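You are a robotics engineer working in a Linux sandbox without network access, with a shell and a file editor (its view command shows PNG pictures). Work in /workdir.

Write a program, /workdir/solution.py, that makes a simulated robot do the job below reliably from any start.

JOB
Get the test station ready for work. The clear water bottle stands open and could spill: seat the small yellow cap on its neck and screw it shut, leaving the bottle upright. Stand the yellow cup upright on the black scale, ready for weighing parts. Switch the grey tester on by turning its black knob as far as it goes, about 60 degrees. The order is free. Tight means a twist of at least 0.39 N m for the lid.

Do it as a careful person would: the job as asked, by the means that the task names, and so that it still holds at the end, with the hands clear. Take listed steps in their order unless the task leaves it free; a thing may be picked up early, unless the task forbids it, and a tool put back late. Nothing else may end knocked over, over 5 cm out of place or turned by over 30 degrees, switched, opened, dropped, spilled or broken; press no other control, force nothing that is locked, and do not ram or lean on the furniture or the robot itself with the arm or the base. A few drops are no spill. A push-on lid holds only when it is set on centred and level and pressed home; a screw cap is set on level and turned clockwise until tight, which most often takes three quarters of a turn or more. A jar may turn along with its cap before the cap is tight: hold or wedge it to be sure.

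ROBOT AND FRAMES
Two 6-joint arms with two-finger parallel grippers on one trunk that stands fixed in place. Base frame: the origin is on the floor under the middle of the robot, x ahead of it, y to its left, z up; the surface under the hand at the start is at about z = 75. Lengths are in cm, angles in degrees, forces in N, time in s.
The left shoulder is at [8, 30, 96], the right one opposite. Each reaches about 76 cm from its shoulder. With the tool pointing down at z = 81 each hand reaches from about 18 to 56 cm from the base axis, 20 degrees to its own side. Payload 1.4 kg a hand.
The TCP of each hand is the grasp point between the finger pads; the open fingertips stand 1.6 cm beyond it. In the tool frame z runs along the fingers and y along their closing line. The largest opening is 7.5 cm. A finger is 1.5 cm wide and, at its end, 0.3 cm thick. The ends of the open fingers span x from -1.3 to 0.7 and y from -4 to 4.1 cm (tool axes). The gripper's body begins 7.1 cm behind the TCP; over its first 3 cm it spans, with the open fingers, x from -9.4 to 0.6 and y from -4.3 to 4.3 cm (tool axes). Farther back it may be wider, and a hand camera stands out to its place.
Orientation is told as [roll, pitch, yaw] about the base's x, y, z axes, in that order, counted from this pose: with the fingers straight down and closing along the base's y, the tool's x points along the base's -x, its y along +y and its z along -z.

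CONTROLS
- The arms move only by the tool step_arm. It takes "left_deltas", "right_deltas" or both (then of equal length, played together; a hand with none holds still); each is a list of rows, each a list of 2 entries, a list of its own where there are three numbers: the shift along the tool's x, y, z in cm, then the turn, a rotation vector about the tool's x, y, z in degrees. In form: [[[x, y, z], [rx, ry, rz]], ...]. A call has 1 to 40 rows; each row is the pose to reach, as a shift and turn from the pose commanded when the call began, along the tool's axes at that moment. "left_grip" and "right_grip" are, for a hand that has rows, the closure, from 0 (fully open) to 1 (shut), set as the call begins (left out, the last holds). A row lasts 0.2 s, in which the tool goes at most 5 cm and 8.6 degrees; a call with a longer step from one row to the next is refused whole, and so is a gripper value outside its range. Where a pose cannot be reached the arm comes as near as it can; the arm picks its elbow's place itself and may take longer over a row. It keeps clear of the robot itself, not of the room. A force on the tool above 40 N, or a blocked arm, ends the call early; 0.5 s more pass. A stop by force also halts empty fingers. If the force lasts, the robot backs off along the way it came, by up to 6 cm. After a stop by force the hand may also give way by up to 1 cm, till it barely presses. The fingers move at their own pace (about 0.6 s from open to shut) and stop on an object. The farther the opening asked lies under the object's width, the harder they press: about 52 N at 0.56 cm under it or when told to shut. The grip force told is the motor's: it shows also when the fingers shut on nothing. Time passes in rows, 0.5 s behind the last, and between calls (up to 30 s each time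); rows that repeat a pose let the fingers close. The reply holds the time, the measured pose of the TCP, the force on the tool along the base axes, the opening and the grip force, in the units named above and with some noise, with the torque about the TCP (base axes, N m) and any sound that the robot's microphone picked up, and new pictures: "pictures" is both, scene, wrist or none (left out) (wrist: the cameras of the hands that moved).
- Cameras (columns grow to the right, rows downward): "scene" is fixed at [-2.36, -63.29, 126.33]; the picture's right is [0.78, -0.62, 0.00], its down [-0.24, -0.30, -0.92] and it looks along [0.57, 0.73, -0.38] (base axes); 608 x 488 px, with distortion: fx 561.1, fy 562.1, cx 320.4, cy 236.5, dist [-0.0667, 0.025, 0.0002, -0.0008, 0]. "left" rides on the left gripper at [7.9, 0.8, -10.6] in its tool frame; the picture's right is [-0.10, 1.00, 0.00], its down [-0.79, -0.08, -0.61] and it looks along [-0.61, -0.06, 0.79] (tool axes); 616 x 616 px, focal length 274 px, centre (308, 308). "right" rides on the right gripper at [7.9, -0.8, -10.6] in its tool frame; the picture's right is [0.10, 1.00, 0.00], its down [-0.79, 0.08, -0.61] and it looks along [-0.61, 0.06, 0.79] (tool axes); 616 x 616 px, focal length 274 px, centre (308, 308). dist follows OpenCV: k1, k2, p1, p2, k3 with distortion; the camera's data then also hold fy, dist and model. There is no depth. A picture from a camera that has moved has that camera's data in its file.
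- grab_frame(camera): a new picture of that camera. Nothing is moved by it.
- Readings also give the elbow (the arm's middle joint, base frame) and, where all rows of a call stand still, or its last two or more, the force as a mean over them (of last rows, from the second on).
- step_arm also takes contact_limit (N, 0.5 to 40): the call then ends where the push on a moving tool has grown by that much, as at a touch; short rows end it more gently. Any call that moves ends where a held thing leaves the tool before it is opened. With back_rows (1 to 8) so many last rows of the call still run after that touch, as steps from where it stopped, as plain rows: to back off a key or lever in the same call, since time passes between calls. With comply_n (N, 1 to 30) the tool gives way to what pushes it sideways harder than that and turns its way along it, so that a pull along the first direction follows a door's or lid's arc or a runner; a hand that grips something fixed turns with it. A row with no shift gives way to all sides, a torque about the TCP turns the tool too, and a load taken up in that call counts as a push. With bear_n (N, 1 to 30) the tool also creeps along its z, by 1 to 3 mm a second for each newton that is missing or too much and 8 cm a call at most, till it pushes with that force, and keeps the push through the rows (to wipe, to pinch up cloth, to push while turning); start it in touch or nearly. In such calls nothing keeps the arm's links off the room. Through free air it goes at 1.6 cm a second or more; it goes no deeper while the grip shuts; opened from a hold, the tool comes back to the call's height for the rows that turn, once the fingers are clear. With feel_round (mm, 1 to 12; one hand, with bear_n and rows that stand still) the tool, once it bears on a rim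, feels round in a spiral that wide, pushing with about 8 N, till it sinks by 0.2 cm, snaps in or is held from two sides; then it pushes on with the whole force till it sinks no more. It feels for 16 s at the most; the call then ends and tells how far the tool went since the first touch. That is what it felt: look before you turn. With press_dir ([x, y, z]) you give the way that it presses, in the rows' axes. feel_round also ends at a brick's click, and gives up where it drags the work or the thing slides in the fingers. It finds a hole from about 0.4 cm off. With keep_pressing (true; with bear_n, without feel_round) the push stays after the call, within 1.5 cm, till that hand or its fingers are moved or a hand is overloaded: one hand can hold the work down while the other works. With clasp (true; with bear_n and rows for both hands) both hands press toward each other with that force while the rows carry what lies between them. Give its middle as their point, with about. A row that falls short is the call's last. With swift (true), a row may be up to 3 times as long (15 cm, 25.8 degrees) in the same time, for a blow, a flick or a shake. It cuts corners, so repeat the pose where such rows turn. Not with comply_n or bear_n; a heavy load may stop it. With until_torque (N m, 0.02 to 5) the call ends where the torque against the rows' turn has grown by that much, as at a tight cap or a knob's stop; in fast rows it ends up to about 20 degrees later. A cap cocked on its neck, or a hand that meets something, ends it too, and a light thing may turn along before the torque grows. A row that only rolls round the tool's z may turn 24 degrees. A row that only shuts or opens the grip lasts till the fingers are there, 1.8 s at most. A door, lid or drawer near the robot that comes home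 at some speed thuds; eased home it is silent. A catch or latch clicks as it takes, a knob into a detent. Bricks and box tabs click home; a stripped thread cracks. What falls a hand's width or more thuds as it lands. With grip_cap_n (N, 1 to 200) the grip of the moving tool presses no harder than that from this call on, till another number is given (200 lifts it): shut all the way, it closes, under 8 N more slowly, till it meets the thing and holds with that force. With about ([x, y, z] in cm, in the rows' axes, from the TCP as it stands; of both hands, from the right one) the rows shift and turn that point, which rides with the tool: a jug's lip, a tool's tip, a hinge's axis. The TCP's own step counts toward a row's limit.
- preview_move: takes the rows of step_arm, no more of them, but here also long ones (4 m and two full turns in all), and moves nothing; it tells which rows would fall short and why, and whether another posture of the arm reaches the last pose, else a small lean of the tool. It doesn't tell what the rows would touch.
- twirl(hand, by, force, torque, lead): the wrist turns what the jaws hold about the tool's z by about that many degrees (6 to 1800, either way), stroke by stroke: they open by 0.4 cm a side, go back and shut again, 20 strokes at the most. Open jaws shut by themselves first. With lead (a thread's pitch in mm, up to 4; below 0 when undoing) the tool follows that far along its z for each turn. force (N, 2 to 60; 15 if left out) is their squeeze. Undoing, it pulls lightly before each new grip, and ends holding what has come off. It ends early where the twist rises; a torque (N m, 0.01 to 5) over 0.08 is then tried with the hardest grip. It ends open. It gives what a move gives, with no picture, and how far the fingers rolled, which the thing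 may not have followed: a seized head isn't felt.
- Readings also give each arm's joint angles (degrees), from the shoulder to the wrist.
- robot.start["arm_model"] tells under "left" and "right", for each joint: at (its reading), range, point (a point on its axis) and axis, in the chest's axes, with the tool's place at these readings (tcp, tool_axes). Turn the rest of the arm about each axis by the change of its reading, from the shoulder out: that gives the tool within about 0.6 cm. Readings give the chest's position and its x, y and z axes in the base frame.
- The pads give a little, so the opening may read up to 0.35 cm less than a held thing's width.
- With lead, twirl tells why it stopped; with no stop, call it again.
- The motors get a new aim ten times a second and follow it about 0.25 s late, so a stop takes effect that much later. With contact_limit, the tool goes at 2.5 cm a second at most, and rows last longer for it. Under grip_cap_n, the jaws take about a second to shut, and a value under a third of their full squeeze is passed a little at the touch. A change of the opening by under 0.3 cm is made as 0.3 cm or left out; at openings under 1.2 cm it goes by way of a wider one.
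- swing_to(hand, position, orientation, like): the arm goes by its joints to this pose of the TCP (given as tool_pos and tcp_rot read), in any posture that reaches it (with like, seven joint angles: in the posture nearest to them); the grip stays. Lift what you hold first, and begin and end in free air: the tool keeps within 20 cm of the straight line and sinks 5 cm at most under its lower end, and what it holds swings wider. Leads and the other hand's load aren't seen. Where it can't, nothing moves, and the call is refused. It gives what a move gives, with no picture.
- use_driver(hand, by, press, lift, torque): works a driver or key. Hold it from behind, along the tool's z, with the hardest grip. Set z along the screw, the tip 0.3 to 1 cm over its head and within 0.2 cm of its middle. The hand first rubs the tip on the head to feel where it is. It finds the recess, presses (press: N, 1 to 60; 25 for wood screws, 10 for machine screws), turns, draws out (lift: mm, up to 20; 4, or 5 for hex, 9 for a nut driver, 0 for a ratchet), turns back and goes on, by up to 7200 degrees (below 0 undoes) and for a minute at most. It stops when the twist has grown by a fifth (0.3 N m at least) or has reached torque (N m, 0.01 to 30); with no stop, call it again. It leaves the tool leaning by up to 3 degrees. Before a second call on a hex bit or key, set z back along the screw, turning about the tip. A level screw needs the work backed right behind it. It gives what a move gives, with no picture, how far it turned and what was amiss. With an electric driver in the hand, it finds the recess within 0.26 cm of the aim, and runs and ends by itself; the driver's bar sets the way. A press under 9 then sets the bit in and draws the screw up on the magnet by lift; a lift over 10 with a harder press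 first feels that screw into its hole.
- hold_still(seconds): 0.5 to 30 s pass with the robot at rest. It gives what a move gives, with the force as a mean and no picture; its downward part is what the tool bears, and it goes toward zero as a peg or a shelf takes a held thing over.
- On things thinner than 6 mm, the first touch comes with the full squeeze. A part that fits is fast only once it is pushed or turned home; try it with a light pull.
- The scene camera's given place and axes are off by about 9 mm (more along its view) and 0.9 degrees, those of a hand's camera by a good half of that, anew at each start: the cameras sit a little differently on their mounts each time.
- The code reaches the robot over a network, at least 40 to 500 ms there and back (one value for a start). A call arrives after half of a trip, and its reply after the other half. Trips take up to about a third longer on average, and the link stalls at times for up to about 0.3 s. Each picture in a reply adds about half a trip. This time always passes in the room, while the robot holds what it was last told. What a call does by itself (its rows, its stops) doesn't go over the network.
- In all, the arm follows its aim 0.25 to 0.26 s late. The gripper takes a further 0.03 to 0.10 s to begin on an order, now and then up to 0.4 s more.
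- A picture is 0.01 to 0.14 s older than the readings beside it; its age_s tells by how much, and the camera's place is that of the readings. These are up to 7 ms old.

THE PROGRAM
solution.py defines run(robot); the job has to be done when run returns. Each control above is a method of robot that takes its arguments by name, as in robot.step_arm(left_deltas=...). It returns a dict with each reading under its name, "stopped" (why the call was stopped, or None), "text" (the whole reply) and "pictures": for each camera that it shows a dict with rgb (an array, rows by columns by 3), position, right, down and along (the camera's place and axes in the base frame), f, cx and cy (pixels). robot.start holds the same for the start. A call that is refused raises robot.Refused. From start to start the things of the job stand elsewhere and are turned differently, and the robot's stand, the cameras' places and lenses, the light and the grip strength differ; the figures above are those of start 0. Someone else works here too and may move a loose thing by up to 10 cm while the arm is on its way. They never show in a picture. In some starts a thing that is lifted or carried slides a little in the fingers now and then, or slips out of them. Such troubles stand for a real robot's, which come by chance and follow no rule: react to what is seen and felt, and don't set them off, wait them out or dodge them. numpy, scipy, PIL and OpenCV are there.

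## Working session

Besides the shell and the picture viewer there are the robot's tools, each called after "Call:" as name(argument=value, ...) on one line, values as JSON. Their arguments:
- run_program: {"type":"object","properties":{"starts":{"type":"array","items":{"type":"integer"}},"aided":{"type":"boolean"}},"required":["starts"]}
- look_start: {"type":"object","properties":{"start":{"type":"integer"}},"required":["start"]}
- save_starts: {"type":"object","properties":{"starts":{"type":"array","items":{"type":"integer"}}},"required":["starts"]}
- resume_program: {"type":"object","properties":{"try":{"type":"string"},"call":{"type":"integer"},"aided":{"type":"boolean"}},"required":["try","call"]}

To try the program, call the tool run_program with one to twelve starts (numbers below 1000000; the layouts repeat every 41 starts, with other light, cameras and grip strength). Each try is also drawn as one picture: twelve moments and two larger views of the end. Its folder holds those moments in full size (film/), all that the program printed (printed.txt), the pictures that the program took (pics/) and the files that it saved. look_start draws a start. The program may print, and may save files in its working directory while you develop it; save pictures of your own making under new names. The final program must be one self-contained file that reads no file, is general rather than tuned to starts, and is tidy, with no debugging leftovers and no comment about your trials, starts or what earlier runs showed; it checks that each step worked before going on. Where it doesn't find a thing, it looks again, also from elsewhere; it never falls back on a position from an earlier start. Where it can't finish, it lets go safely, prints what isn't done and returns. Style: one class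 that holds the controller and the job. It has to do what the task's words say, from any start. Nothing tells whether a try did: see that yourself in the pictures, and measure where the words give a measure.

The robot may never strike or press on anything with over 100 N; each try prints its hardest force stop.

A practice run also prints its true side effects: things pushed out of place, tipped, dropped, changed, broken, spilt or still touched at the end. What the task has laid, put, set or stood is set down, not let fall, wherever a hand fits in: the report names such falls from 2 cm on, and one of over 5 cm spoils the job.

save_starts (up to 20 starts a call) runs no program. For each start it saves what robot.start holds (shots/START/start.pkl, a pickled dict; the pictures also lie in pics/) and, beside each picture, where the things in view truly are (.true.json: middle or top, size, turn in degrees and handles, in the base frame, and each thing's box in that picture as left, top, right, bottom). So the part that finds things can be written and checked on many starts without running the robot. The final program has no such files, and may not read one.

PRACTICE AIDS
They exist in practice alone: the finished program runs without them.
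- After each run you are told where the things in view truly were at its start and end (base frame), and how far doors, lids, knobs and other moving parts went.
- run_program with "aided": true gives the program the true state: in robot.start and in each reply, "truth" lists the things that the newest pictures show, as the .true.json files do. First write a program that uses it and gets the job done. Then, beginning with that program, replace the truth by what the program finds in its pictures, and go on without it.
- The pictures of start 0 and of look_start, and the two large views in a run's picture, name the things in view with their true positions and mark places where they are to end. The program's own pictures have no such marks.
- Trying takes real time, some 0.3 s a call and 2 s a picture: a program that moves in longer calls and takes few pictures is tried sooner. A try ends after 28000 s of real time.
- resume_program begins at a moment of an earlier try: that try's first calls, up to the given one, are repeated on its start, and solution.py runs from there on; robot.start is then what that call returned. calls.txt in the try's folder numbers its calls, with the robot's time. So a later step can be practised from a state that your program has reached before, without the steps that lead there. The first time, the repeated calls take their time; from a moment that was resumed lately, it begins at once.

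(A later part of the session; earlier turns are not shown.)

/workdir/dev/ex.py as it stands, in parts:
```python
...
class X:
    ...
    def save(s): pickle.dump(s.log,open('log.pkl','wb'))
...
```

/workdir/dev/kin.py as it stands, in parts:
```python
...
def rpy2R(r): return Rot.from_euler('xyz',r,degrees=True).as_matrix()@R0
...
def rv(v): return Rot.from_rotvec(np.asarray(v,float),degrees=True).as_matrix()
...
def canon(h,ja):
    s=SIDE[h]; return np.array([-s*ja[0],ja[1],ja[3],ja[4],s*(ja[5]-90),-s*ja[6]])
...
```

View /workdir/pics/m1.png

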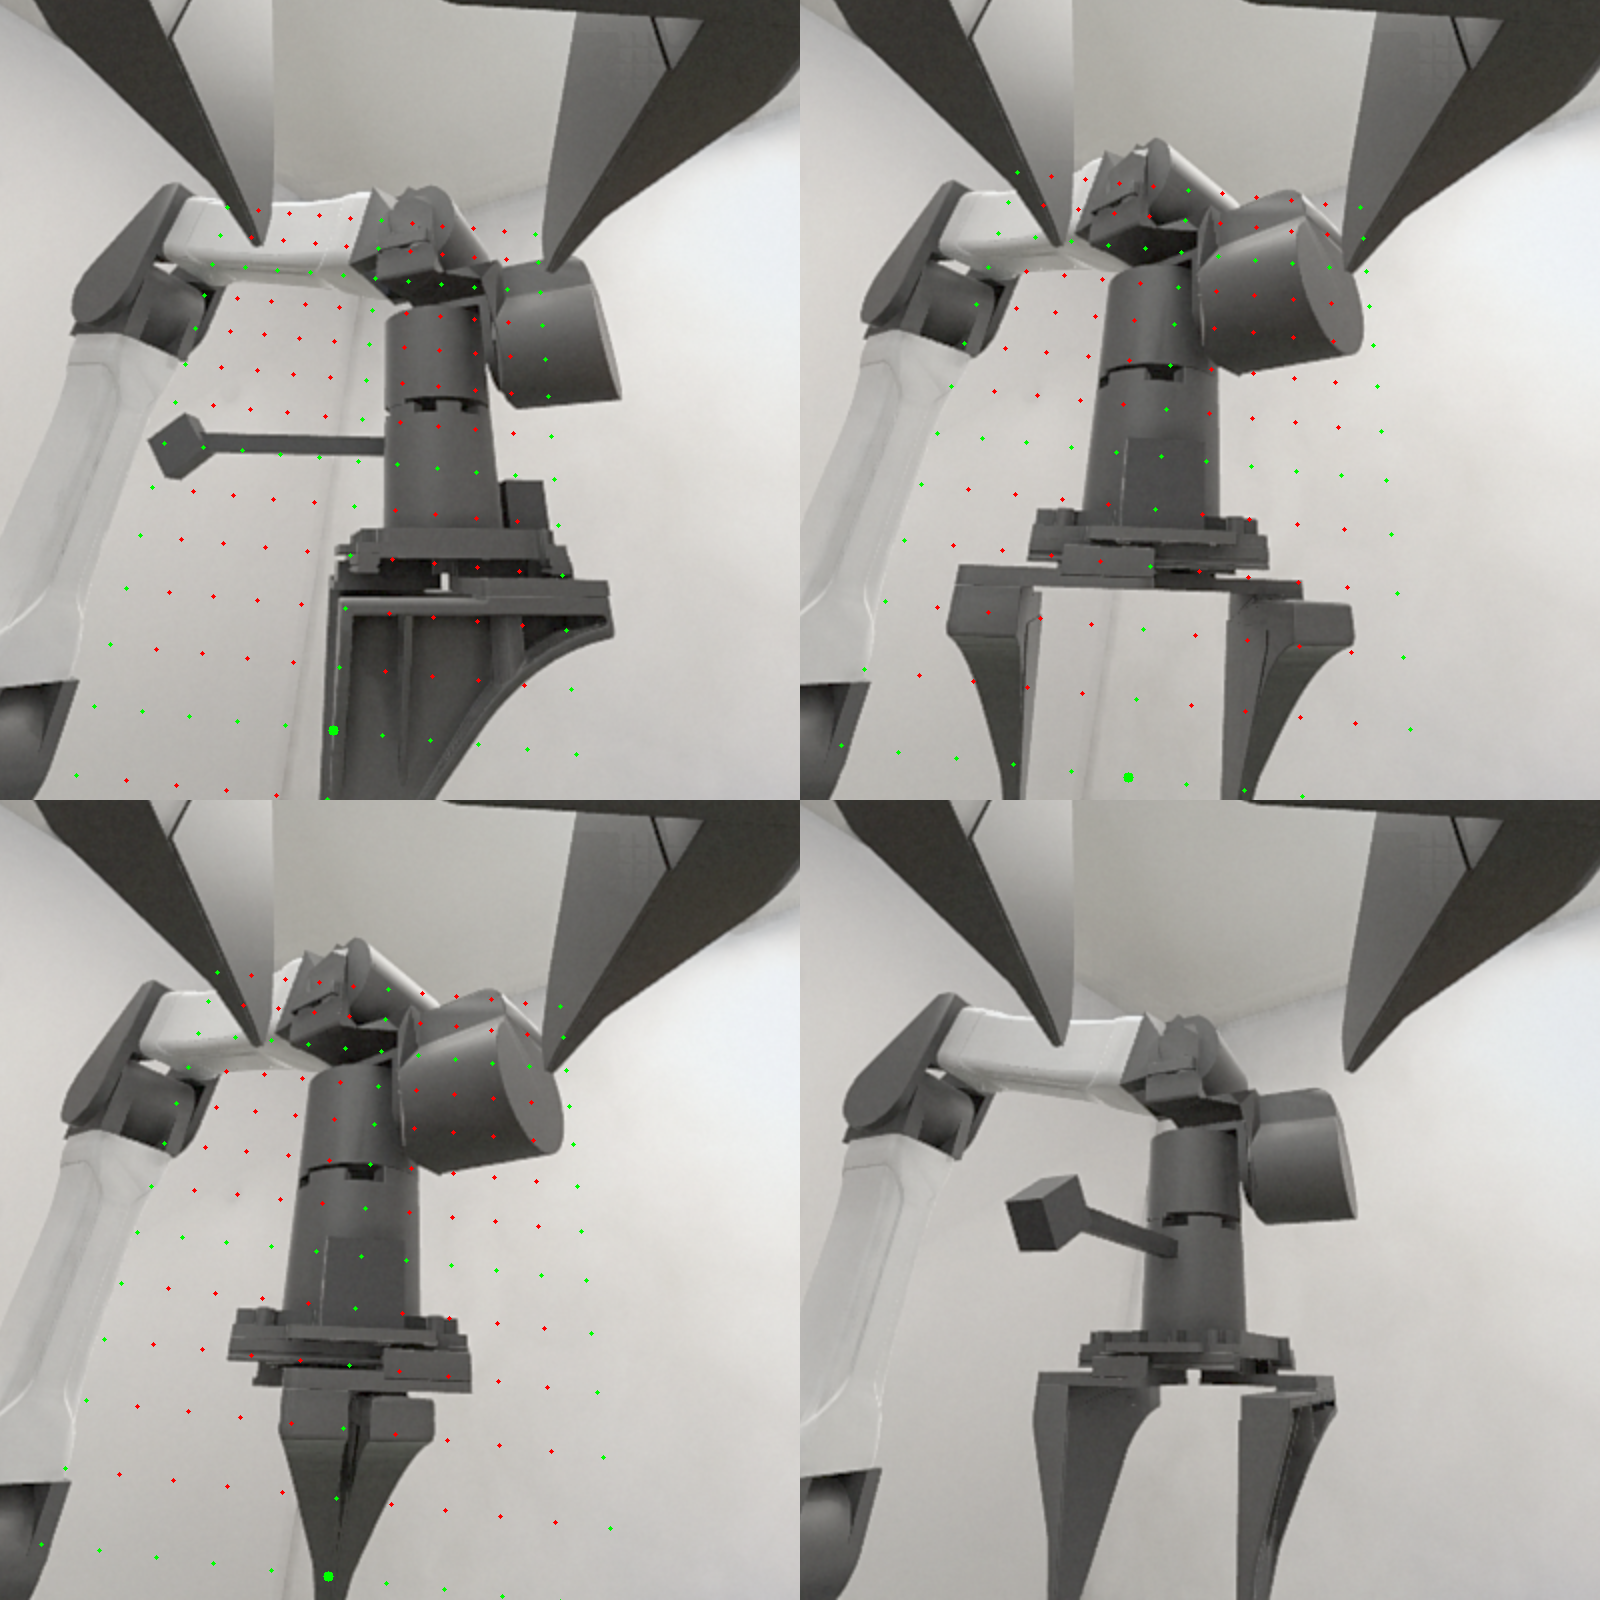

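```bash
cd /workdir; cat > dev/ba.py <<'E'
import pickle,cv2,numpy as np,sys
sys.path.insert(0,'/workdir/dev')
from kin import *
from scipy.optimize import least_squares
from scipy.sparse import lil_matrix
from scipy.sparse.csgraph import connected_components
import scipy.sparse as sp
np.set_printoptions(precision=2,suppress=True,linewidth=200)
def handmask():
    m=np.full((616,616),255,np.uint8)
    cv2.fillPoly(m,[np.array([(90,430),(215,255),(262,255),(262,400),(365,400),(365,245),(410,245),(580,410),(560,480),(500,560),(450,616),(190,616)])],0)
    return m
def load(run,tags=('cal',)):
    log=pickle.load(open(run+'/log.pkl','rb')); V=[]
    for tag,r,pics,tr,cmd in log:
        if tag in tags and pics:
            for h in ('left','right'):
                if h in pics:
                    c=pics[h]; V.append(dict(h=h,im=c['rgb'],C=np.array(c['position']),M=np.array([c['right'],c['down'],c['along']]).T,f=c['f'],p=np.array(r[h+'_tool_pos']),R=rpy2R(r[h+'_tcp_rot']),q=canon(h,r[h+'_joint angles']),F=r[h+'_ft_force']))
    return V,log
def ortho(v,res=8.):
    X0,Y0,W,H=20,-65,int(80*res),int(120*res)
    A=np.array([[1/res,0,X0-v['C'][0]],[0,1/res,Y0-v['C'][1]],[0,0,75-v['C'][2]]])
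    K=np.array([[v['f'],0,307.5],[0,v['f'],307.5],[0,0,1]])
    Hm=K@v['M'].T@A
    g=cv2.warpPerspective(v['im'],Hm,(W,H),flags=cv2.WARP_INVERSE_MAP|cv2.INTER_CUBIC)
    m=cv2.warpPerspective(handmask(),Hm,(W,H),flags=cv2.WARP_INVERSE_MAP|cv2.INTER_NEAREST)
    yy,xx=np.mgrid[:H,:W]; m[(Hm[2,0]*xx+Hm[2,1]*yy+Hm[2,2])<1]=0
    return g,cv2.erode(m,np.ones((9,9))),Hm
def solve(V,anch):
    sift=cv2.SIFT_create(1500,contrastThreshold=0.012)
    for v in V:
        g,m,Hm=ortho(v); g=(255*(cv2.cvtColor(g,cv2.COLOR_RGB2GRAY)/255.)**.6).astype(np.uint8)
        k,d=sift.detectAndCompute(g,m); o=np.array([x.pt for x in k],np.float32)
        v['o']=o/8.; v['k']=cv2.perspectiveTransform(o[None],Hm)[0]; v['d']=d
    bf=cv2.BFMatcher(); prs=[]
    for i in range(len(V)):
        for j in range(i):
            mask=(np.linalg.norm(V[i]['o'][:,None]-V[j]['o'][None],axis=2)<12).astype(np.uint8)
            ms=[m[0] for m in bf.knnMatch(V[i]['d'],V[j]['d'],2,mask) if len(m)==2 and m[0].distance<.75*m[1].distance]
            if len(ms)<12: continue
            a=np.array([m.queryIdx for m in ms]);b=np.array([m.trainIdx for m in ms])
            Hh,inl=cv2.findHomography(V[i]['o'][a],V[j]['o'][b],cv2.RANSAC,.2)
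            if Hh is None or inl.sum()<12: continue
            s=inl.ravel()>0; prs.append((i,j,V[i]['k'][a[s]][:60],V[j]['k'][b[s]][:60]))
    I=np.concatenate([[p[0]]*len(p[2]) for p in prs]);J=np.concatenate([[p[1]]*len(p[2]) for p in prs])
    A=np.vstack([p[2] for p in prs]);B=np.vstack([p[3] for p in prs])
    ra=np.c_[(A-307.5)/274.5,np.ones(len(A))];rb=np.c_[(B-307.5)/274.5,np.ones(len(A))]
    M0=np.array([v['M'] for v in V]);C0=np.array([v['C'] for v in V]);P0=np.array([v['p'] for v in V])
    def poses(x):
        x=x.reshape(-1,6);D=Rot.from_rotvec(x[:,:3],degrees=True).as_matrix()
        return D@M0,P0+x[:,3:]+np.einsum('nij,nj->ni',D,C0-P0)
    def res(x):
        M,C=poses(x)
        da=np.einsum('nij,nj->ni',M[I],ra);db=np.einsum('nij,nj->ni',M[J],rb)
        ta=(75-C[I,2])/da[:,2];tb=(75-C[J,2])/db[:,2]
        e=((C[I]+ta[:,None]*da)-(C[J]+tb[:,None]*db))[:,:2]/(np.hypot(ta,tb)/274.5)[:,None]
        out=[e.ravel(),x*np.tile([.02,.02,.02,.1,.1,.1],len(V))]
        for i,P,px in anch:
            d=M[i].T@(P-C[i]); out.append(2*(d[:2]/d[2]*274.5+307.5-px))
        return np.concatenate(out)
    s=least_squares(res,np.zeros(6*len(V)),loss='soft_l1',f_scale=1.,max_nfev=60)
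    s=least_squares(res,s.x,loss='cauchy',f_scale=.7,max_nfev=30)
    e=res(s.x); print('pairs',len(prs),'n',len(I),'med',np.median(abs(e[:2*len(I)])),'anch',np.round(np.median(abs(e[2*len(I)+6*len(V):])),2),len(anch))
    M,C=poses(s.x)
    for n,(v,x) in enumerate(zip(V,s.x.reshape(-1,6))):
        v['x']=x;v['Mt']=M[n];v['Ct']=C[n];v['n']=int((I==n).sum()+(J==n).sum())
    return V
def anchors(V,log):
    T={}
    for l in log:
        for t in l[3] or []: T.setdefault(t['name'],t)
    out=[]
    for i,v in enumerate(V):
        hsv=cv2.cvtColor(v['im'],cv2.COLOR_RGB2HSV)
        for P,m,rad in ((np.array(T['lid']['centre'])+[0,0,.05],cv2.inRange(hsv,(15,110,70),(35,255,255)),1.7),(np.array(T['batch card']['centre'])+[0,0,.05],None,0)):
            d=v['M'].T@(P-v['C'])
            if d[2]<5: continue
            px=d[:2]/d[2]*274.5+307.5
            if m is None:
                m=cv2.inRange(hsv,(0,0,170),(180,50,255)); m=cv2.morphologyEx(m,cv2.MORPH_CLOSE,np.ones((5,5)))
            for c in cv2.findContours(m,cv2.RETR_EXTERNAL,cv2.CHAIN_APPROX_NONE)[0]:
                c=c[:,0]; 
                if len(c)<15 or np.linalg.norm(c.mean(0)-px)>45 or c.min()<2 or c.max()>613 or (handmask()[c[:,1],c[:,0]]==0).any(): continue
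                r=np.c_[(c-307.5)/274.5,np.ones(len(c))]@v['M'].T; w=(v['C']+r*((P[2]-v['C'][2])/r[:,2])[:,None])[:,:2].astype(np.float32)
                mo=cv2.moments(cv2.convexHull(w)); 
                if not ((rad and 6<mo['m00']<18) or (not rad and 75<mo['m00']<120)): continue
                d=v['M'].T@(np.array([mo['m10']/mo['m00'],mo['m01']/mo['m00'],P[2]])-v['C'])
                out.append((i,P,d[:2]/d[2]*274.5+307.5))
    return out
if __name__=='__main__':
    for run in sys.argv[1:]:
        V,log=load(run,('cal',)); an=anchors(V,log); print([(a[0],a[1][0]) for a in an]); solve(V,an)
        for v in V: print(v['h'][0],v['q'].round(0),'rot base',v['x'][:3],'tool',v['R'].T@v['x'][:3],'shift',v['x'][3:],'tool',v['R'].T@v['x'][3:],v['n'])
        pickle.dump(V,open(run+'/ba.pkl','wb'))
E
time python3 dev/ba.py runs/007_start2 runs/007_start19
```

```text
[(0, np.float64(62.9)), (2, np.float64(62.9)), (4, np.float64(33.9)), (5, np.float64(62.9)), (6, np.float64(62.9)), (7, np.float64(62.9)), (8, np.float64(62.9)), (10, np.float64(62.9)), (11, np.float64(62.9)), (12, np.float64(62.9)), (14, np.float64(62.9))]
pairs 94 n 2288 med 0.34933362790265815 anch 0.66 11
l [ -6.  10.  76.  71. -10.  22.] rot base [ 1.31 -5.54  4.31] tool [-5.35 -4.16 -2.24] shift [-3.19 -0.82  3.03] tool [ 0.85 -2.3  -3.75] 140
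l [-34.  36.  42.  72.   2.  56.] rot base [-2.65 -5.28  4.08] tool [-6.27 -1.01 -3.34] shift [-2.17 -0.31  2.32] tool [-1.   -1.01 -2.86] 196
l [-25.  38.  40.  73.  -2. -55.] rot base [-2.81 -5.23  3.19] tool [ 4.22 -4.51 -2.71] shift [-3.05 -1.98  2.66] tool [ 2.84 -1.54 -3.15] 257
l [-23.  37.  68.  16.  -6. -86.] rot base [-3.91 -4.36  2.63] tool [ 5.72 -1.73 -2.34] shift [-3.4  -2.01  3.86] tool [ 3.43 -2.42 -3.6 ] 171
l [-23.  27.  55.  73. -17.  32.] rot base [-1.34 -4.78  3.81] tool [-4.88 -3.59 -1.6 ] shift [-1.94  0.41  1.74] tool [ 0.29 -1.46 -2.18] 220
l [-30.  26.  57.  72.  14. -26.] rot base [-3.47 -5.7   3.1 ] tool [ 1.49 -5.71 -4.4 ] shift [-3.06 -1.38  2.03] tool [ 1.67 -1.38 -3.27] 212
l [-9.  9. 77. 69.  4. -8.] rot base [ 0.43 -6.14  4.12] tool [-2.09 -6.13 -3.59] shift [-3.13 -1.8   2.97] tool [ 1.6  -1.76 -4.03] 117
r [  7.   9.  77.  69.   5. -12.] rot base [ 0.86 -3.49 -0.98] tool [ 0.76 -3.57  0.74] shift [-2.   -3.12  2.8 ] tool [ 1.46 -2.27 -3.78] 275
r [25. 37. 37. 75. -2.  4.] rot base [ 1.91 -3.93 -1.17] tool [ 0.21 -4.35  1.22] shift [-2.01 -1.15  2.36] tool [ 0.76 -0.38 -3.19] 389
r [20. 29. 55. 67. -0. 60.] rot base [ 1.49 -4.13 -1.06] tool [-3.51 -2.69  0.93] shift [-1.23 -0.57  2.43] tool [-0.1  -0.06 -2.78] 427
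r [ 30.  30.  53.  68.  -5. -51.] rot base [ 2.05 -3.82 -1.35] tool [ 3.77 -2.06  1.46] shift [-2.35 -2.03  2.86] tool [ 1.47  0.36 -3.94] 287
r [34. 27. 68. 86. -0. 84.] rot base [ 1.79 -4.78 -1.34] tool [-4.81 -1.68  1.36] shift [-1.08  0.24  1.35] tool [ 0.87 -0.68 -1.35] 207
r [21. 42. 41. 52. -0.  1.] rot base [ 2.07 -3.49 -0.97] tool [ 0.12 -3.99  1.21] shift [-1.85 -1.1   2.3 ] tool [-0.13 -0.39 -3.12] 292
r [ 8. 26. 87.  8. 10. 84.] rot base [ 1.89 -3.39 -0.56] tool [-3.83 -0.17  0.82] shift [-1.42 -1.72  3.31] tool [-1.14  1.86 -3.35] 163
r [ 18.  20.  65.  69.  15. -28.] rot base [ 0.75 -3.43 -1.38] tool [ 2.52 -2.81  0.15] shift [-1.92 -2.57  2.59] tool [ 1.51 -0.2  -3.83] 388
r [ 24.  20.  64.  70. -16.  31.] rot base [ 1.96 -4.27 -1.47] tool [-1.56 -3.88  2.6 ] shift [-1.88 -0.64  2.41] tool [ 0.3  -0.94 -2.96] 441
r [ 9. 40. 58. 57. -0. -1.] rot base [ 0.66 -3.61 -1.09] tool [ 0.42 -3.67  1.02] shift [-1.01 -1.93  1.84] tool [ 0.42 -1.74 -2.22] 154
r [16. 53. 57. 30. -4.  4.] rot base [ 1.89 -3.69 -1.24] tool [-0.12 -3.97  1.72] shift [-0.9  -1.04  1.15] tool [ 0.06 -0.86 -1.57] 150
r [11. 46. 64. 50. -1.  2.] rot base [ 0.47 -3.96 -1.04] tool [ 0.55 -3.99  0.9 ] shift [-1.19 -1.51  1.56] tool [ 0.81 -1.29 -1.96] 90
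[(0, np.float64(62.9)), (2, np.float64(62.9)), (4, np.float64(33.9)), (5, np.float64(62.9)), (6, np.float64(62.9)), (7, np.float64(62.9)), (8, np.float64(62.9)), (15, np.float64(62.9))]
pairs 84 n 1710 med 0.46424183649234985 anch 3.17 8
l [ -6.  10.  76.  71. -10.  22.] rot base [1.56 1.93 4.43] tool [-2.24  2.48 -3.82] shift [ 0.58 -4.62  1.6 ] tool [-3.23 -3.7  -0.28] 107
l [-34.  36.  43.  71.   2.  56.] rot base [1.6  0.49 4.82] tool [-0.67  3.55 -3.61] shift [-0.81 -3.29 -1.04] tool [-2.95 -1.38  1.39] 158
l [-25.  37.  41.  72.  -2. -55.] rot base [-0.55  0.19  2.56] tool [-0.32 -0.73 -2.5 ] shift [ 1.17 -1.27 -0.27] tool [-0.2  -1.38  1.06] 151
l [-23.  37.  68.  15.  -6. -86.] rot base [1.07 0.57 2.1 ] tool [-1.04 -2.14 -0.47] shift [ 0.7  -0.92  0.69] tool [ 0.44 -1.13  0.58] 120
l [-23.  27.  56.  74. -17.  32.] rot base [1.03 0.81 4.36] tool [-1.96  1.26 -3.91] shift [-0.08 -3.33 -0.41] tool [-2.27 -1.75  1.74] 102
l [-30.  26.  57.  72.  14. -27.] rot base [-0.31  0.35  3.05] tool [-1.21  0.34 -2.81] shift [ 0.8  -2.18 -0.44] tool [-0.49 -2.18  0.78] 180
l [-9. 10. 77. 69.  4. -8.] rot base [ 0.47 -1.16  3.98] tool [-2.1  -1.12 -3.43] shift [-0.45 -3.88  0.18] tool [ 0.33 -3.87 -0.39] 93
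r [  7.   9.  77.  69.   5. -12.] rot base [1.79 2.05 3.58] tool [-3.67  1.31 -2.23] shift [ 2.79 -2.38 -1.31] tool [-1.08 -3.18  1.97] 242
r [25. 38. 36. 76. -2.  4.] rot base [0.45 1.91 3.35] tool [-2.63  1.65 -2.34] shift [ 2.34 -1.72 -1.38] tool [-0.68 -2.43  1.98] 311
r [20. 29. 55. 67. -0. 60.] rot base [0.07 1.95 3.17] tool [ 0.45  2.79 -2.42] shift [ 2.15 -1.71 -1.74] tool [-2.21 -0.83  2.23] 281
r [ 30.  30.  53.  68.  -5. -51.] rot base [1.1  1.83 3.79] tool [-2.85 -2.21 -2.44] shift [ 2.3  -1.74 -2.13] tool [ 1.96 -1.47  2.61] 305
r [34. 27. 68. 86. -0. 84.] rot base [0.78 1.81 2.65] tool [ 0.87  1.75 -2.66] shift [ 1.65 -2.97 -1.59] tool [-3.33 -0.65  1.61] 62
r [21. 42. 41. 52. -1.  1.] rot base [0.29 1.59 3.7 ] tool [-3.19  1.39 -2.05] shift [ 2.44 -0.99 -1.73] tool [-0.17 -1.76  2.61] 235
r [ 8. 26. 87.  9. 10. 83.] rot base [0.91 2.07 3.53] tool [ 1.6   3.84 -0.49] shift [ 2.9  -1.55 -2.4 ] tool [-2.44 -0.94  3.11] 167
r [ 18.  20.  66.  69.  15. -28.] rot base [1.31 2.13 3.7 ] tool [-3.96  0.4  -2.02] shift [ 2.31 -2.13 -1.09] tool [ 0.62 -3.15  0.88] 296
r [ 24.  20.  64.  70. -16.  30.] rot base [0.11 1.57 3.18] tool [-1.44  1.56 -2.85] shift [ 2.17 -2.15 -1.71] tool [-1.33 -1.76  2.72] 297
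r [ 9. 40. 57. 58. -0. -1.] rot base [1.9  1.63 4.22] tool [-3.72  1.27 -2.94] shift [ 2.91 -1.74 -2.  ] tool [-1.5  -2.19  2.91] 168
r [16. 52. 57. 30. -4.  4.] rot base [0.13 3.22 3.28] tool [-2.67  3.15 -2.03] shift [ 2.93 -0.82 -1.39] tool [-1.17 -1.34  2.84] 42
r [12. 46. 64. 51. -1.  2.] rot base [2.85 0.35 4.15] tool [-4.08 -0.15 -2.96] shift [ 2.7  -1.46 -2.57] tool [-1.42 -1.9   3.23] 103
real	0m52.001s
user	1m7.126s
sys	0m3.175s
```

```bash
cd /workdir; python3 - <<'E'
import pickle,cv2,numpy as np,sys
V=pickle.load(open('runs/007_start2/ba.pkl','rb'));W=pickle.load(open('runs/007_start19/ba.pkl','rb'))
ims=[V[1],V[4],V[8],V[17],W[5],W[11]]
ims=[v['im'][::-1,::-1,::-1] for v in ims]
cv2.imwrite('pics/m1.png',np.vstack([np.hstack(ims[:3]),np.hstack(ims[3:])]))
E
```

```text
(no output)
```

View /workdir/pics/m1.png

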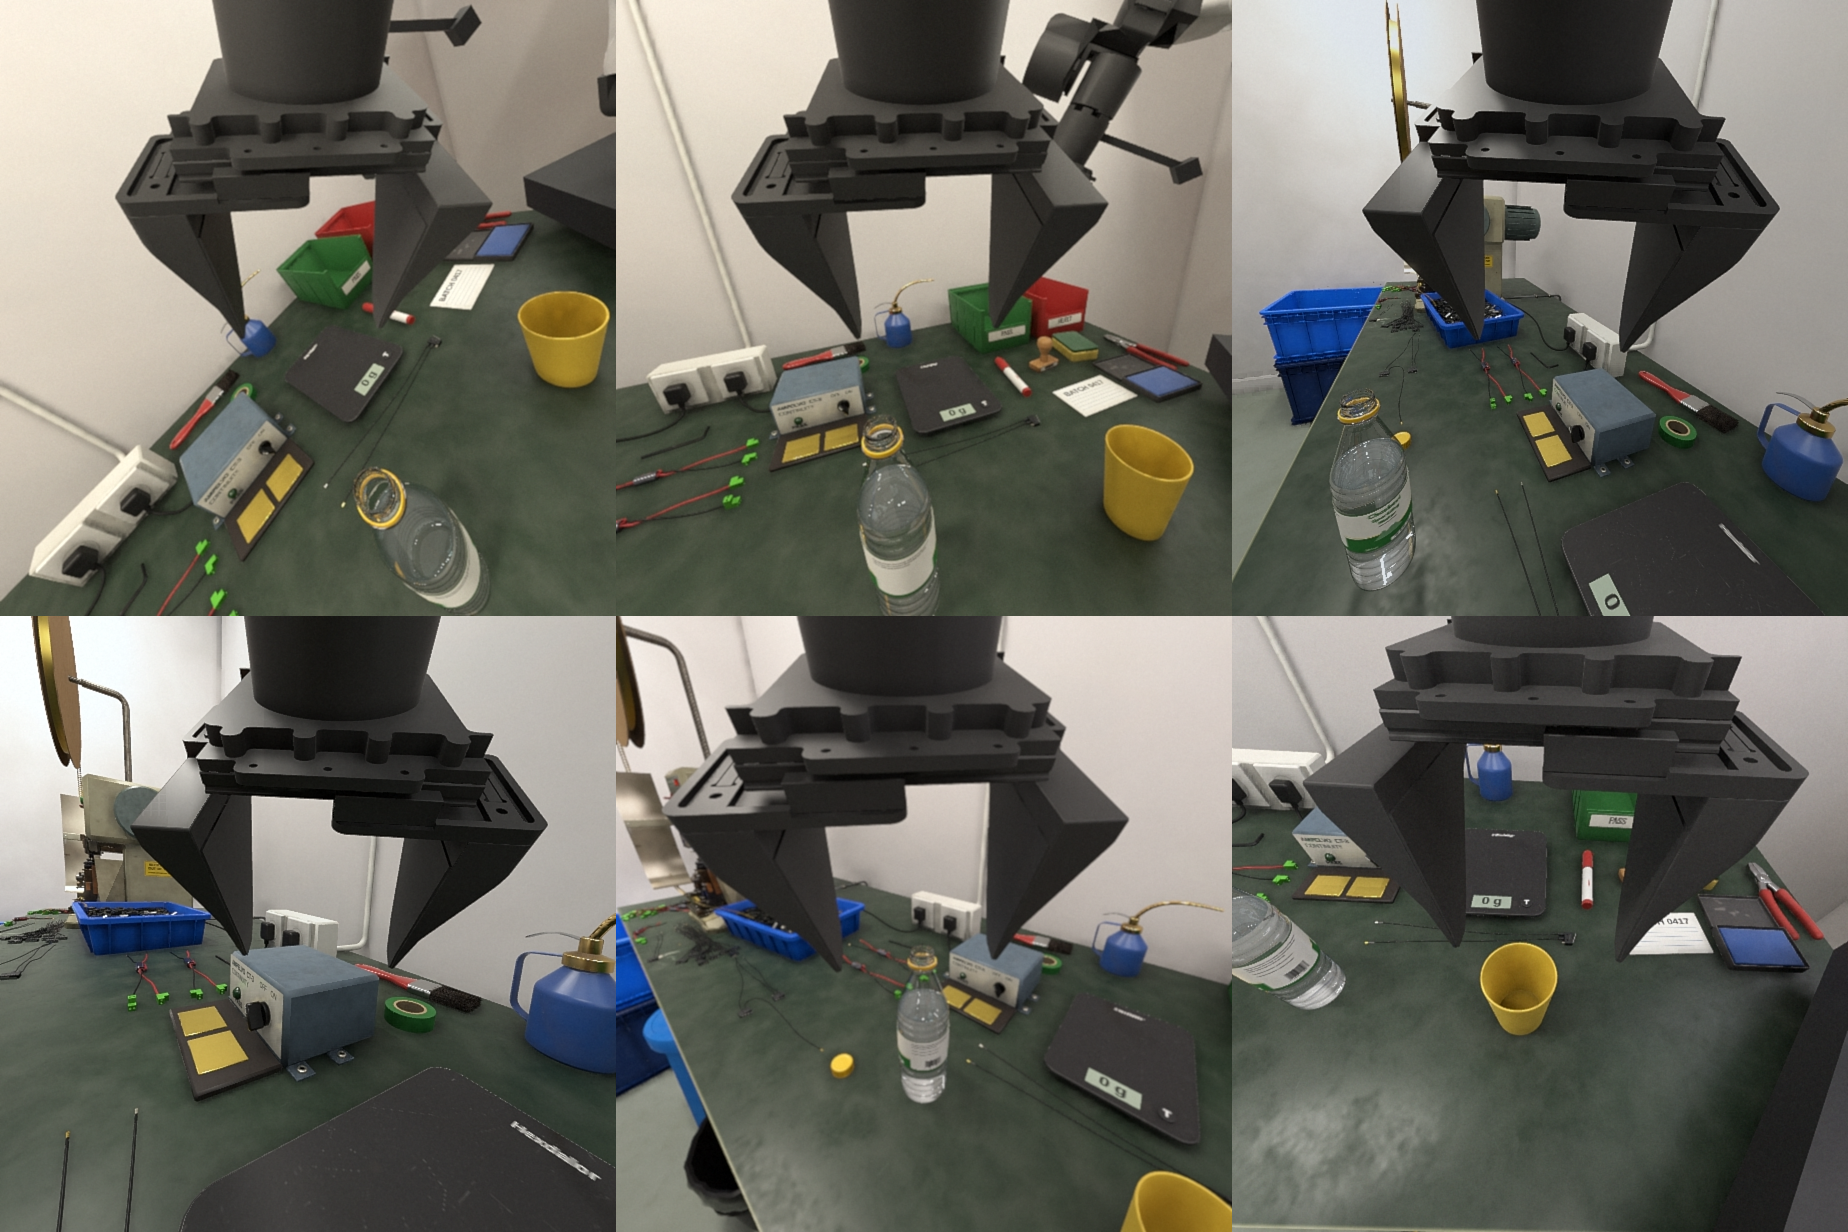

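```bash
cd /workdir; python3 - <<'E'
import cv2,numpy as np,json
im=cv2.imread('runs/006_start10/pics/002_left.png').astype(float)
for n in ('003','005','006','007'): im+=cv2.imread(f'runs/006_start10/pics/{n}_left.png')
im=(255*(im/5/255.)**0.5).astype(np.uint8)
s=3;x0,y0=90,250
im=cv2.resize(im[y0:600,x0:580],None,fx=s,fy=s,interpolation=cv2.INTER_CUBIC)
for x in range(100,580,20):
    for y in range(260,600,20):
        cv2.circle(im,((x-x0)*s+1,(y-y0)*s+1),1 if x%100 or y%100 else 3,(0,0,255),-1)
    cv2.putText(im,str(x),((x-x0)*s-12,12),0,.4,(0,255,255))
for y in range(260,600,20): cv2.putText(im,str(y),(0,(y-y0)*s+4),0,.4,(0,0,255))
cv2.imwrite('pics/m1.png',im)
E
```

```text
(no output)
```

View /workdir/pics/m1.png

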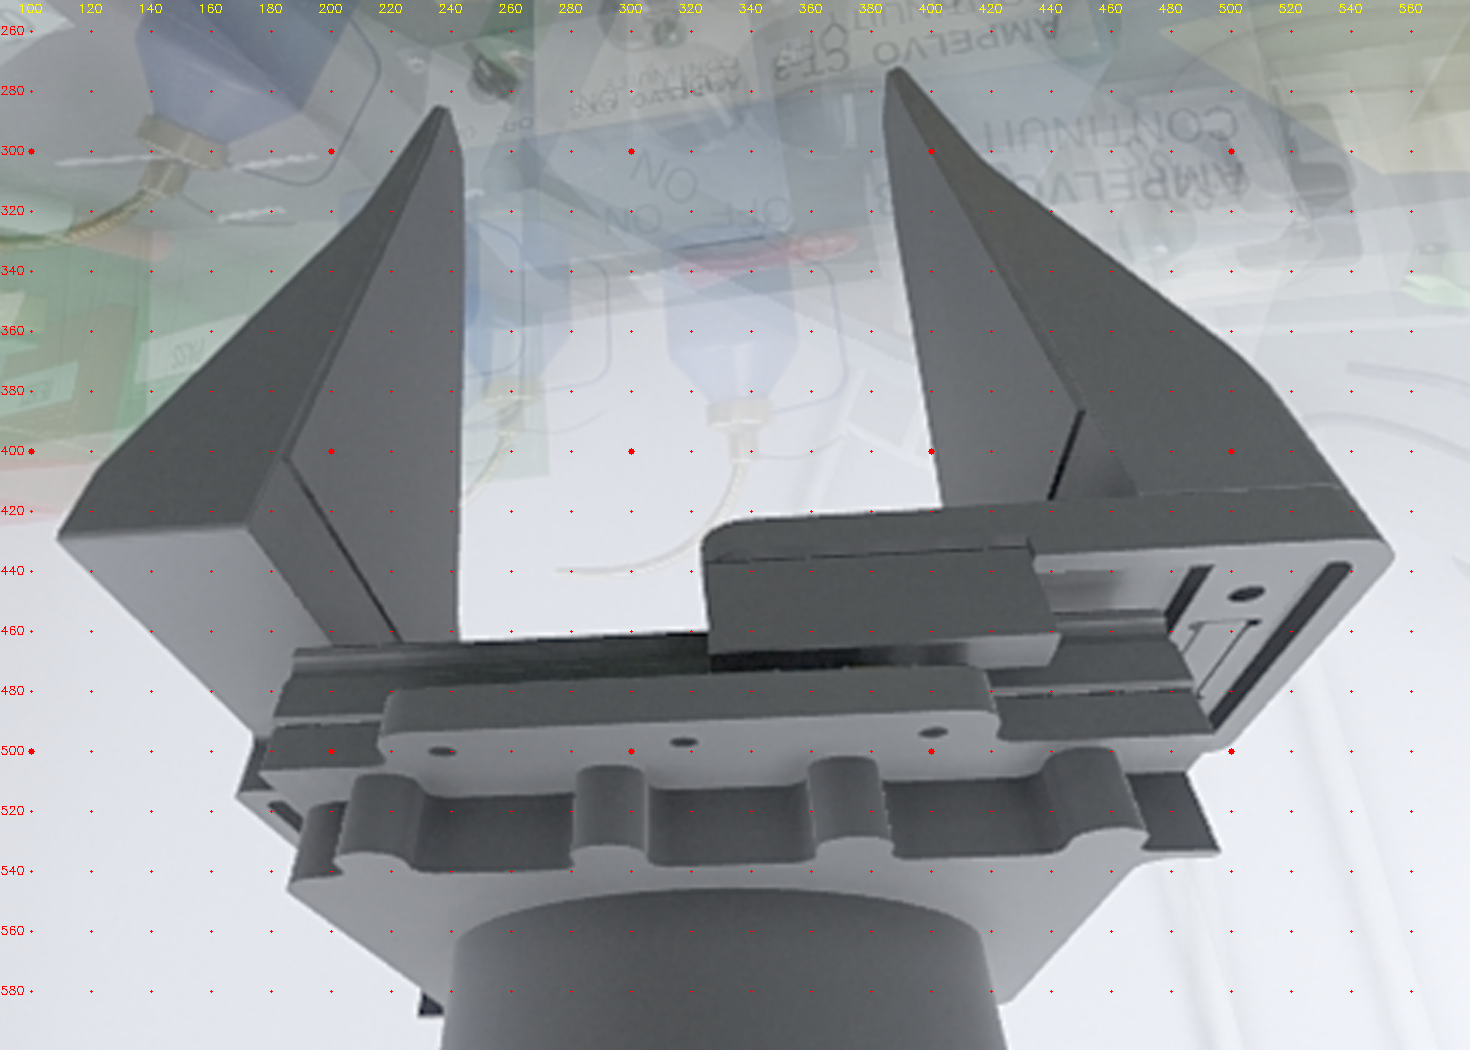

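```bash
cd /workdir; cat > dev/grip_model.py <<'E'
import pickle,cv2,numpy as np,sys,glob
sys.path.insert(0,'/workdir/dev')
from kin import *
from scipy.optimize import least_squares
from scipy.ndimage import map_coordinates
np.set_printoptions(precision=2,suppress=True,linewidth=200)
C0=np.array([8.0,0.8,-10.63]); M0=np.array([[-0.097,0.995,0.0],[-0.787,-0.077,-0.612],[-0.609,-0.060,0.791]]).T
u,_,vt=np.linalg.svd(M0);M0=u@vt
SEG=[((463,170),(459,635),1,-3.75),((430,117),(362,210),0,.7),((355,218),(100,468),0,.7),((95,475),(62,533),0,.7),((68,550),(250,732),1,-6.),
((885,125),(942,503),1,3.75),((910,77),(982,160),0,.7),((992,170),(1235,348),0,.7),((1270,385),(1388,545),0,.7),((1388,564),(1228,745),1,6.),
((745,521),(935,510),0,.7),((703,548),(708,628),0,.7),((465,640),(700,631),0,-1.),((295,895),(440,993),1,-4.),((1130,872),(1012,997),1,4.),
((435,106),(445,106),0,.7),((890,68),(901,68),0,.7)]
def back(px,ax,val):
    p=np.array([90+(px[0]-1)/3,250+(px[1]-1)/3]); d=M0@np.r_[(p-307.5)/274.5,1]; return C0+d*(val-C0[ax])/d[ax]
S=np.array([[back(a,k,v),back(b,k,v)] for a,b,k,v in SEG])
def proj(P,x):
    d=(P-C0-x[3:])@(rv(x[:3])@M0); return d[...,:2]/d[...,2:]*274.5+307.5
def grads(ims):
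    J=0
    for im in ims:
        l=cv2.GaussianBlur(np.log(im.astype(np.float32)+12),(0,0),.8)
        gx=cv2.Sobel(l,-1,1,0)/8;gy=cv2.Sobel(l,-1,0,1)/8
        j=np.dstack([(gx*gx).sum(2),(gx*gy).sum(2),(gy*gy).sum(2)])
        J=J+j/(np.sqrt(j[...,0]+j[...,2]+1e-9)[...,None]*(.06+np.sqrt(j[...,0]+j[...,2]))[...,None])
    return J/len(ims)
def resp(J,px,n):
    v=[map_coordinates(J[...,k],[px[...,1],px[...,0]],order=1) for k in range(3)]
    return v[0]*n[...,0]**2+2*v[1]*n[...,0]*n[...,1]+v[2]*n[...,1]**2
NS=[8]*15+[2,2]
SI=np.concatenate([[i]*n for i,n in enumerate(NS)]);ST=np.concatenate([(np.arange(n)+.5)/n for n in NS])
def pts(S): return S[SI,0]+ST[:,None]*(S[SI,1]-S[SI,0])
def normals(S,x):
    t=(proj(S[:,1],x)-proj(S[:,0],x))[SI];t/=np.linalg.norm(t,axis=1)[:,None];return t[:,::-1]*[1,-1]
def fit(J,S):
    P=pts(S);x=np.zeros(6);n=normals(S,x)
    g=np.stack(np.meshgrid(*[np.arange(-1.2,1.21,.12)]*3),-1).reshape(-1,3)
    d=(P[None]-C0-g[:,None])@M0;px=d[...,:2]/d[...,2:]*274.5+307.5
    sc=resp(cv2.GaussianBlur(J,(0,0),2),px,n[None]).mean(1);x[3:]=g[sc.argmax()]
    for w in (7,5,3,2):
        px=proj(P,x);n=normals(S,x);o=np.arange(-w,w+.1,.25)
        r=resp(J,px[:,None]+o[None,:,None]*n[:,None],n[:,None])
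        top=r.max(1,keepdims=True);k=r.argmax(1); wt=np.maximum(r-.75*top,0)*(abs(o[None]-o[k][:,None])<2);off=(wt*o).sum(1)/wt.sum(1)
        tg=px+off[:,None]*n;ok=top[:,0]>.2
        f=lambda x:np.r_[((proj(P,x)-tg)*n).sum(1)*ok,x[:3]/1.,x[3:]/1.]
        x=least_squares(f,x,loss='cauchy',f_scale=w/5).x
    e=f(x)[:-6];return x,tg,n,ok&(abs(e)<1.5),e
if __name__=='__main__':
    sets=[]
    for s in glob.glob('/workdir/shots/*'):
        d=pickle.load(open(s+'/start.pkl','rb'))
        sets+=[[d['pictures']['left']['rgb']],[d['pictures']['right']['rgb'][:,::-1]]]
    Js=[grads(i) for i in sets]
    for it in range(4):
        F=[fit(J,S) for J in Js]; good=[f for f in F if f[3].mean()>.55]
        print('fits',len(good),np.mean([f[3].mean() for f in good]),np.median([np.median(abs(f[4][f[3]])) for f in good]))
        X=np.array([f[0] for f in good]);TG=np.array([f[1] for f in good]);N=np.array([f[2] for f in good]);OK=np.array([f[3] for f in good]);S0=S.copy()
        ray=(S0-C0)/np.linalg.norm(S0-C0,axis=2,keepdims=True);tan=(S0[:,1]-S0[:,0]);tan/=np.linalg.norm(tan,axis=1,keepdims=True)
        def res(z):
            s=z[:S.size].reshape(S.shape);x=z[S.size:].reshape(-1,6)
            d=np.einsum('npi,nij->npj',pts(s)[None]-C0-x[:,None,3:],Rot.from_rotvec(x[:,:3],degrees=True).as_matrix()@M0)
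            e=((d[...,:2]/d[...,2:]*274.5+307.5-TG)*N).sum(2)*OK
            return np.r_[e.ravel(),(x/[1,1,1,1,1,1]).ravel()*.6,x.mean(0)*10,((s-S0)*tan[:,None]).sum(2).ravel()*30,(s-S0).ravel()*.5,(s[0,:,1]+s[5,:,1].mean())*0,np.array([s[5,:,1].mean()+s[0,:,1].mean()])*0]
        z=least_squares(res,np.r_[S.ravel(),X.ravel()],loss='soft_l1',f_scale=.5,max_nfev=8).x
        S=z[:S.size].reshape(S.shape);X=z[S.size:].reshape(-1,6)
        print(X.mean(0),X.std(0),abs(X).max(0))
    print(S.reshape(-1,6)); np.save('/workdir/dev/gripS.npy',S)
E
time python3 dev/grip_model.py
```

```text
/workdir/dev/grip_model.py:42: RuntimeWarning: invalid value encountered in divide
  top=r.max(1,keepdims=True);k=r.argmax(1); wt=np.maximum(r-.75*top,0)*(abs(o[None]-o[k][:,None])<2);off=(wt*o).sum(1)/wt.sum(1)
Traceback (most recent call last):
  File "/workdir/dev/grip_model.py", line 54, in <module>
    F=[fit(J,S) for J in Js]; good=[f for f in F if f[3].mean()>.55]
       ~~~^^^^^
  File "/workdir/dev/grip_model.py", line 45, in fit
    x=least_squares(f,x,loss='cauchy',f_scale=w/5).x
      ~~~~~~~~~~~~~^^^^^^^^^^^^^^^^^^^^^^^^^^^^^^^
ValueError: Residuals are not finite in the initial point.

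real	0m14.318s
user	0m8.859s
sys	0m5.486s
```

```bash
cd /workdir; sed -i 's|off=(wt\*o).sum(1)/wt.sum(1)|off=(wt*o).sum(1)/(wt.sum(1)+1e-9)|' dev/grip_model.py; export OMP_NUM_THREADS=1; time python3 dev/grip_model.py
```

```text
fits 90 0.9097670250896057 0.3294136994151777
[-0.21  0.17 -0.2   0.07 -0.11  0.01] [0.28 0.4  0.29 0.45 0.31 0.48] [0.93 1.35 0.94 1.1  0.9  1.29]
fits 90 0.9182795698924731 0.24970398965344698
[ 0.1  -0.11  0.14 -0.05  0.03  0.01] [0.26 0.39 0.3  0.44 0.32 0.48] [0.71 1.14 0.86 1.11 0.75 1.33]
fits 90 0.9413978494623655 0.1956735174134276
[-0.02  0.01 -0.03 -0.   -0.    0.  ] [0.26 0.41 0.29 0.44 0.31 0.46] [0.55 1.55 0.75 1.09 0.77 1.1 ]
fits 90 0.9454301075268817 0.18164066981278604
[ 0. -0. -0. -0.  0.  0.] [0.31 0.38 0.29 0.44 0.33 0.45] [1.6  1.17 0.72 1.08 1.02 1.24]
[[-0.07 -3.5   1.01 -5.6  -3.87 -4.89]
 [ 0.97 -3.84  0.91  0.94 -4.3  -1.45]
 [ 0.95 -4.33 -1.61  0.96 -5.97 -5.54]
 [ 0.94 -6.   -5.64  0.95 -6.02 -6.31]
 [ 0.37 -5.97 -6.4  -4.43 -5.96 -6.4 ]
 [-0.29  3.63  0.84 -4.26  3.87 -3.53]
 [ 0.94  4.    0.84  0.95  4.41 -1.47]
 [ 1.    4.46 -1.78  0.97  5.85 -5.07]
 [ 0.82  6.02 -5.39  0.83  6.04 -7.05]
 [ 0.98  6.11 -7.08 -2.94  6.15 -7.05]
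 [ 1.05  0.94 -6.6   1.03  2.69 -6.59]
 [ 0.2   0.21 -6.6   0.72  0.29 -7.45]
 [ 0.34 -2.08 -7.23  0.3   0.4  -7.21]
 [-2.78 -3.51 -8.7  -8.67 -3.59 -8.66]
 [-1.46  3.62 -8.7  -7.51  3.62 -8.7 ]
 [ 0.86 -4.07  1.28  1.02 -3.72  0.96]
 [ 0.56  4.08  1.73  0.87  3.94  1.17]]
real	6m4.598s
user	5m16.322s
sys	0m48.070s
```

```bash
cd /workdir; cat > dev/common.py <<'E'
import pickle,json,glob,os,numpy as np,cv2
def truth(s):
    D={}
    for c in ('scene','left','right'):
        for x in json.load(open(f'/workdir/shots/{s}/pics/000_{c}.true.json'))['things']: D.setdefault(x['name'],x)
    return D
def starts(): return sorted(int(os.path.basename(p)) for p in glob.glob('/workdir/shots/*'))
def start(s): return pickle.load(open(f'/workdir/shots/{s}/start.pkl','rb'))
E
python3 - <<'E'
import sys; sys.path.insert(0,'dev')
from common import *
np.set_printoptions(precision=2,suppress=True,linewidth=200)
S=np.load('dev/gripS.npy');C0=np.array([8.0,0.8,-10.63]);print((C0+(S-C0)*1.035).reshape(-1,6).round(2).tolist())
res=10;ims=[]
objs={}
for s in starts():
    D=truth(s);k=D['tester power knob'];a=np.array(k['axis']);a/=np.linalg.norm(a);B=np.array([a,[-a[1],a[0],0],[0,0,1]]).T;o=np.array(k['pivot'])*[1,1,0]
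    for n,t in D.items():
        if 'size' in t and n not in('plastic cup','water bottle') and 'centre' in t: objs.setdefault(n,((B.T@(t['centre']-o)).round(1),t['size'],t['yaw']-np.degrees(np.arctan2(a[1],a[0]))))
    c=start(s)['pictures']['scene']
    yy,xx=np.mgrid[:850,:1400]; P=o+np.dstack([40-yy/res,60-xx/res,yy*0+75.5])@B.T
    d=(P-c['position'])@np.array([c['right'],c['down'],c['along']]).T;x=d[...,0]/d[...,2];y=d[...,1]/d[...,2];r=x*x+y*y;k1,k2,p1,p2,k3=c['dist'];f=1+k1*r+k2*r*r+k3*r**3
    u=c['f']*(x*f+2*p1*x*y+p2*(r+2*x*x))+c['cx']-.5;v=c['fy']*(y*f+p1*(r+2*y*y)+2*p2*x*y)+c['cy']-.5
    im=cv2.remap(c['rgb'],u.astype('f4'),v.astype('f4'),cv2.INTER_CUBIC)
    if s in (7,8,14,19,20,27,28,30,40,11,13,31,41,37,25,10,29): ims.append(im)
    if s<41: print(s,c.get('model'),c['dist'],c['rgb'].shape,end='; ') if s<6 else 0
A=np.array(ims,'f4');A[A.sum(3)==0]=np.nan
m=np.nan_to_num(np.nanmedian(A,0)).astype(np.uint8)[...,::-1].copy()
for X in range(-40,41,10):
    for Y in range(-80,61,10): cv2.circle(m,((60-Y)*res,(40-X)*res),5 if X==0==Y else 2,(0,0,255),-1)
cv2.imwrite('pics/m1.png',m)
print()
for n,v in objs.items(): print(n,*v)
E
```

```text
[[-0.35, -3.65, 1.42, -6.08, -4.03, -4.69], [0.72, -4.0, 1.31, 0.69, -4.48, -1.13], [0.71, -4.51, -1.3, 0.72, -6.2, -5.36], [0.7, -6.24, -5.47, 0.7, -6.26, -6.15], [0.11, -6.21, -6.26, -4.86, -6.2, -6.25], [-0.58, 3.73, 1.25, -4.69, 3.98, -3.28], [0.69, 4.11, 1.24, 0.71, 4.53, -1.15], [0.75, 4.59, -1.47, 0.72, 6.02, -4.88], [0.57, 6.2, -5.2, 0.58, 6.22, -6.92], [0.74, 6.3, -6.95, -3.32, 6.34, -6.92], [0.8, 0.95, -6.46, 0.79, 2.75, -6.45], [-0.07, 0.19, -6.46, 0.46, 0.27, -7.34], [0.07, -2.19, -7.11, 0.03, 0.39, -7.1], [-3.16, -3.66, -8.63, -9.25, -3.74, -8.59], [-1.79, 3.72, -8.63, -8.06, 3.72, -8.63], [0.61, -4.24, 1.7,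 0.77, -3.88, 1.37], [0.3, 4.2, 2.16, 0.62, 4.05, 1.58]]
0 radial [-0.07  0.03  0.   -0.    0.  ] (488, 608, 3); 1 radial [-0.07  0.03  0.   -0.    0.  ] (488, 608, 3); 2 radial [-0.07  0.03  0.   -0.    0.  ] (488, 608, 3); 3 radial [-0.07  0.03  0.   -0.    0.  ] (488, 608, 3); 4 radial [-0.07  0.03  0.   -0.    0.  ] (488, 608, 3); 5 radial [-0.07  0.03  0.   -0.    0.  ] (488, 608, 3); 
rubber stamp [  1.1 -44.8  78.9] [6.2, 3.2, 7.8] -80.0
batch card [-10.9 -46.8  75.1] [12.7, 7.6, 0.2] -86.0
marker pen [  0.1 -35.8  75.9] [13.5, 2.0, 1.8] -5.0
test switch [-12.8 -31.3  75.3] [2.1, 2.0, 0.7] -90.0
ink pad [ -9.8 -60.   75.8] [11.0, 14.4, 1.6] -90.0
bench scale [  1.1 -19.8  75.9] [17.0, 22.0, 1.8] -90.0
lid [-27.9  11.2  75.6] [3.2, 3.2, 1.3] -90.0
thin wire end [-28.2  17.   75.1] [1.4, 0.2, 0.2] -79.0
plug block [-11.2  16.   75.7] [1.7, 1.4, 0.8] -91.0
parts bin [ 23.7 -41.8  81.2] [15.0, 23.5, 12.5] -90.0
front wire end of the test switch [-14.8  -3.   75.1] [1.4, 0.2, 0.2] 95.0
micro switch [-32.9  35.7  75.3] [2.1, 2.0, 0.7] -90.0
ferrite core [-9.8 31.2 75.7] [2.9, 1.6, 1.4] -87.0
pliers [ -2.7 -69.   75.8] [17.3, 4.0, 1.6] 5.0<stdin>:19: RuntimeWarning: All-NaN slice encountered
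```

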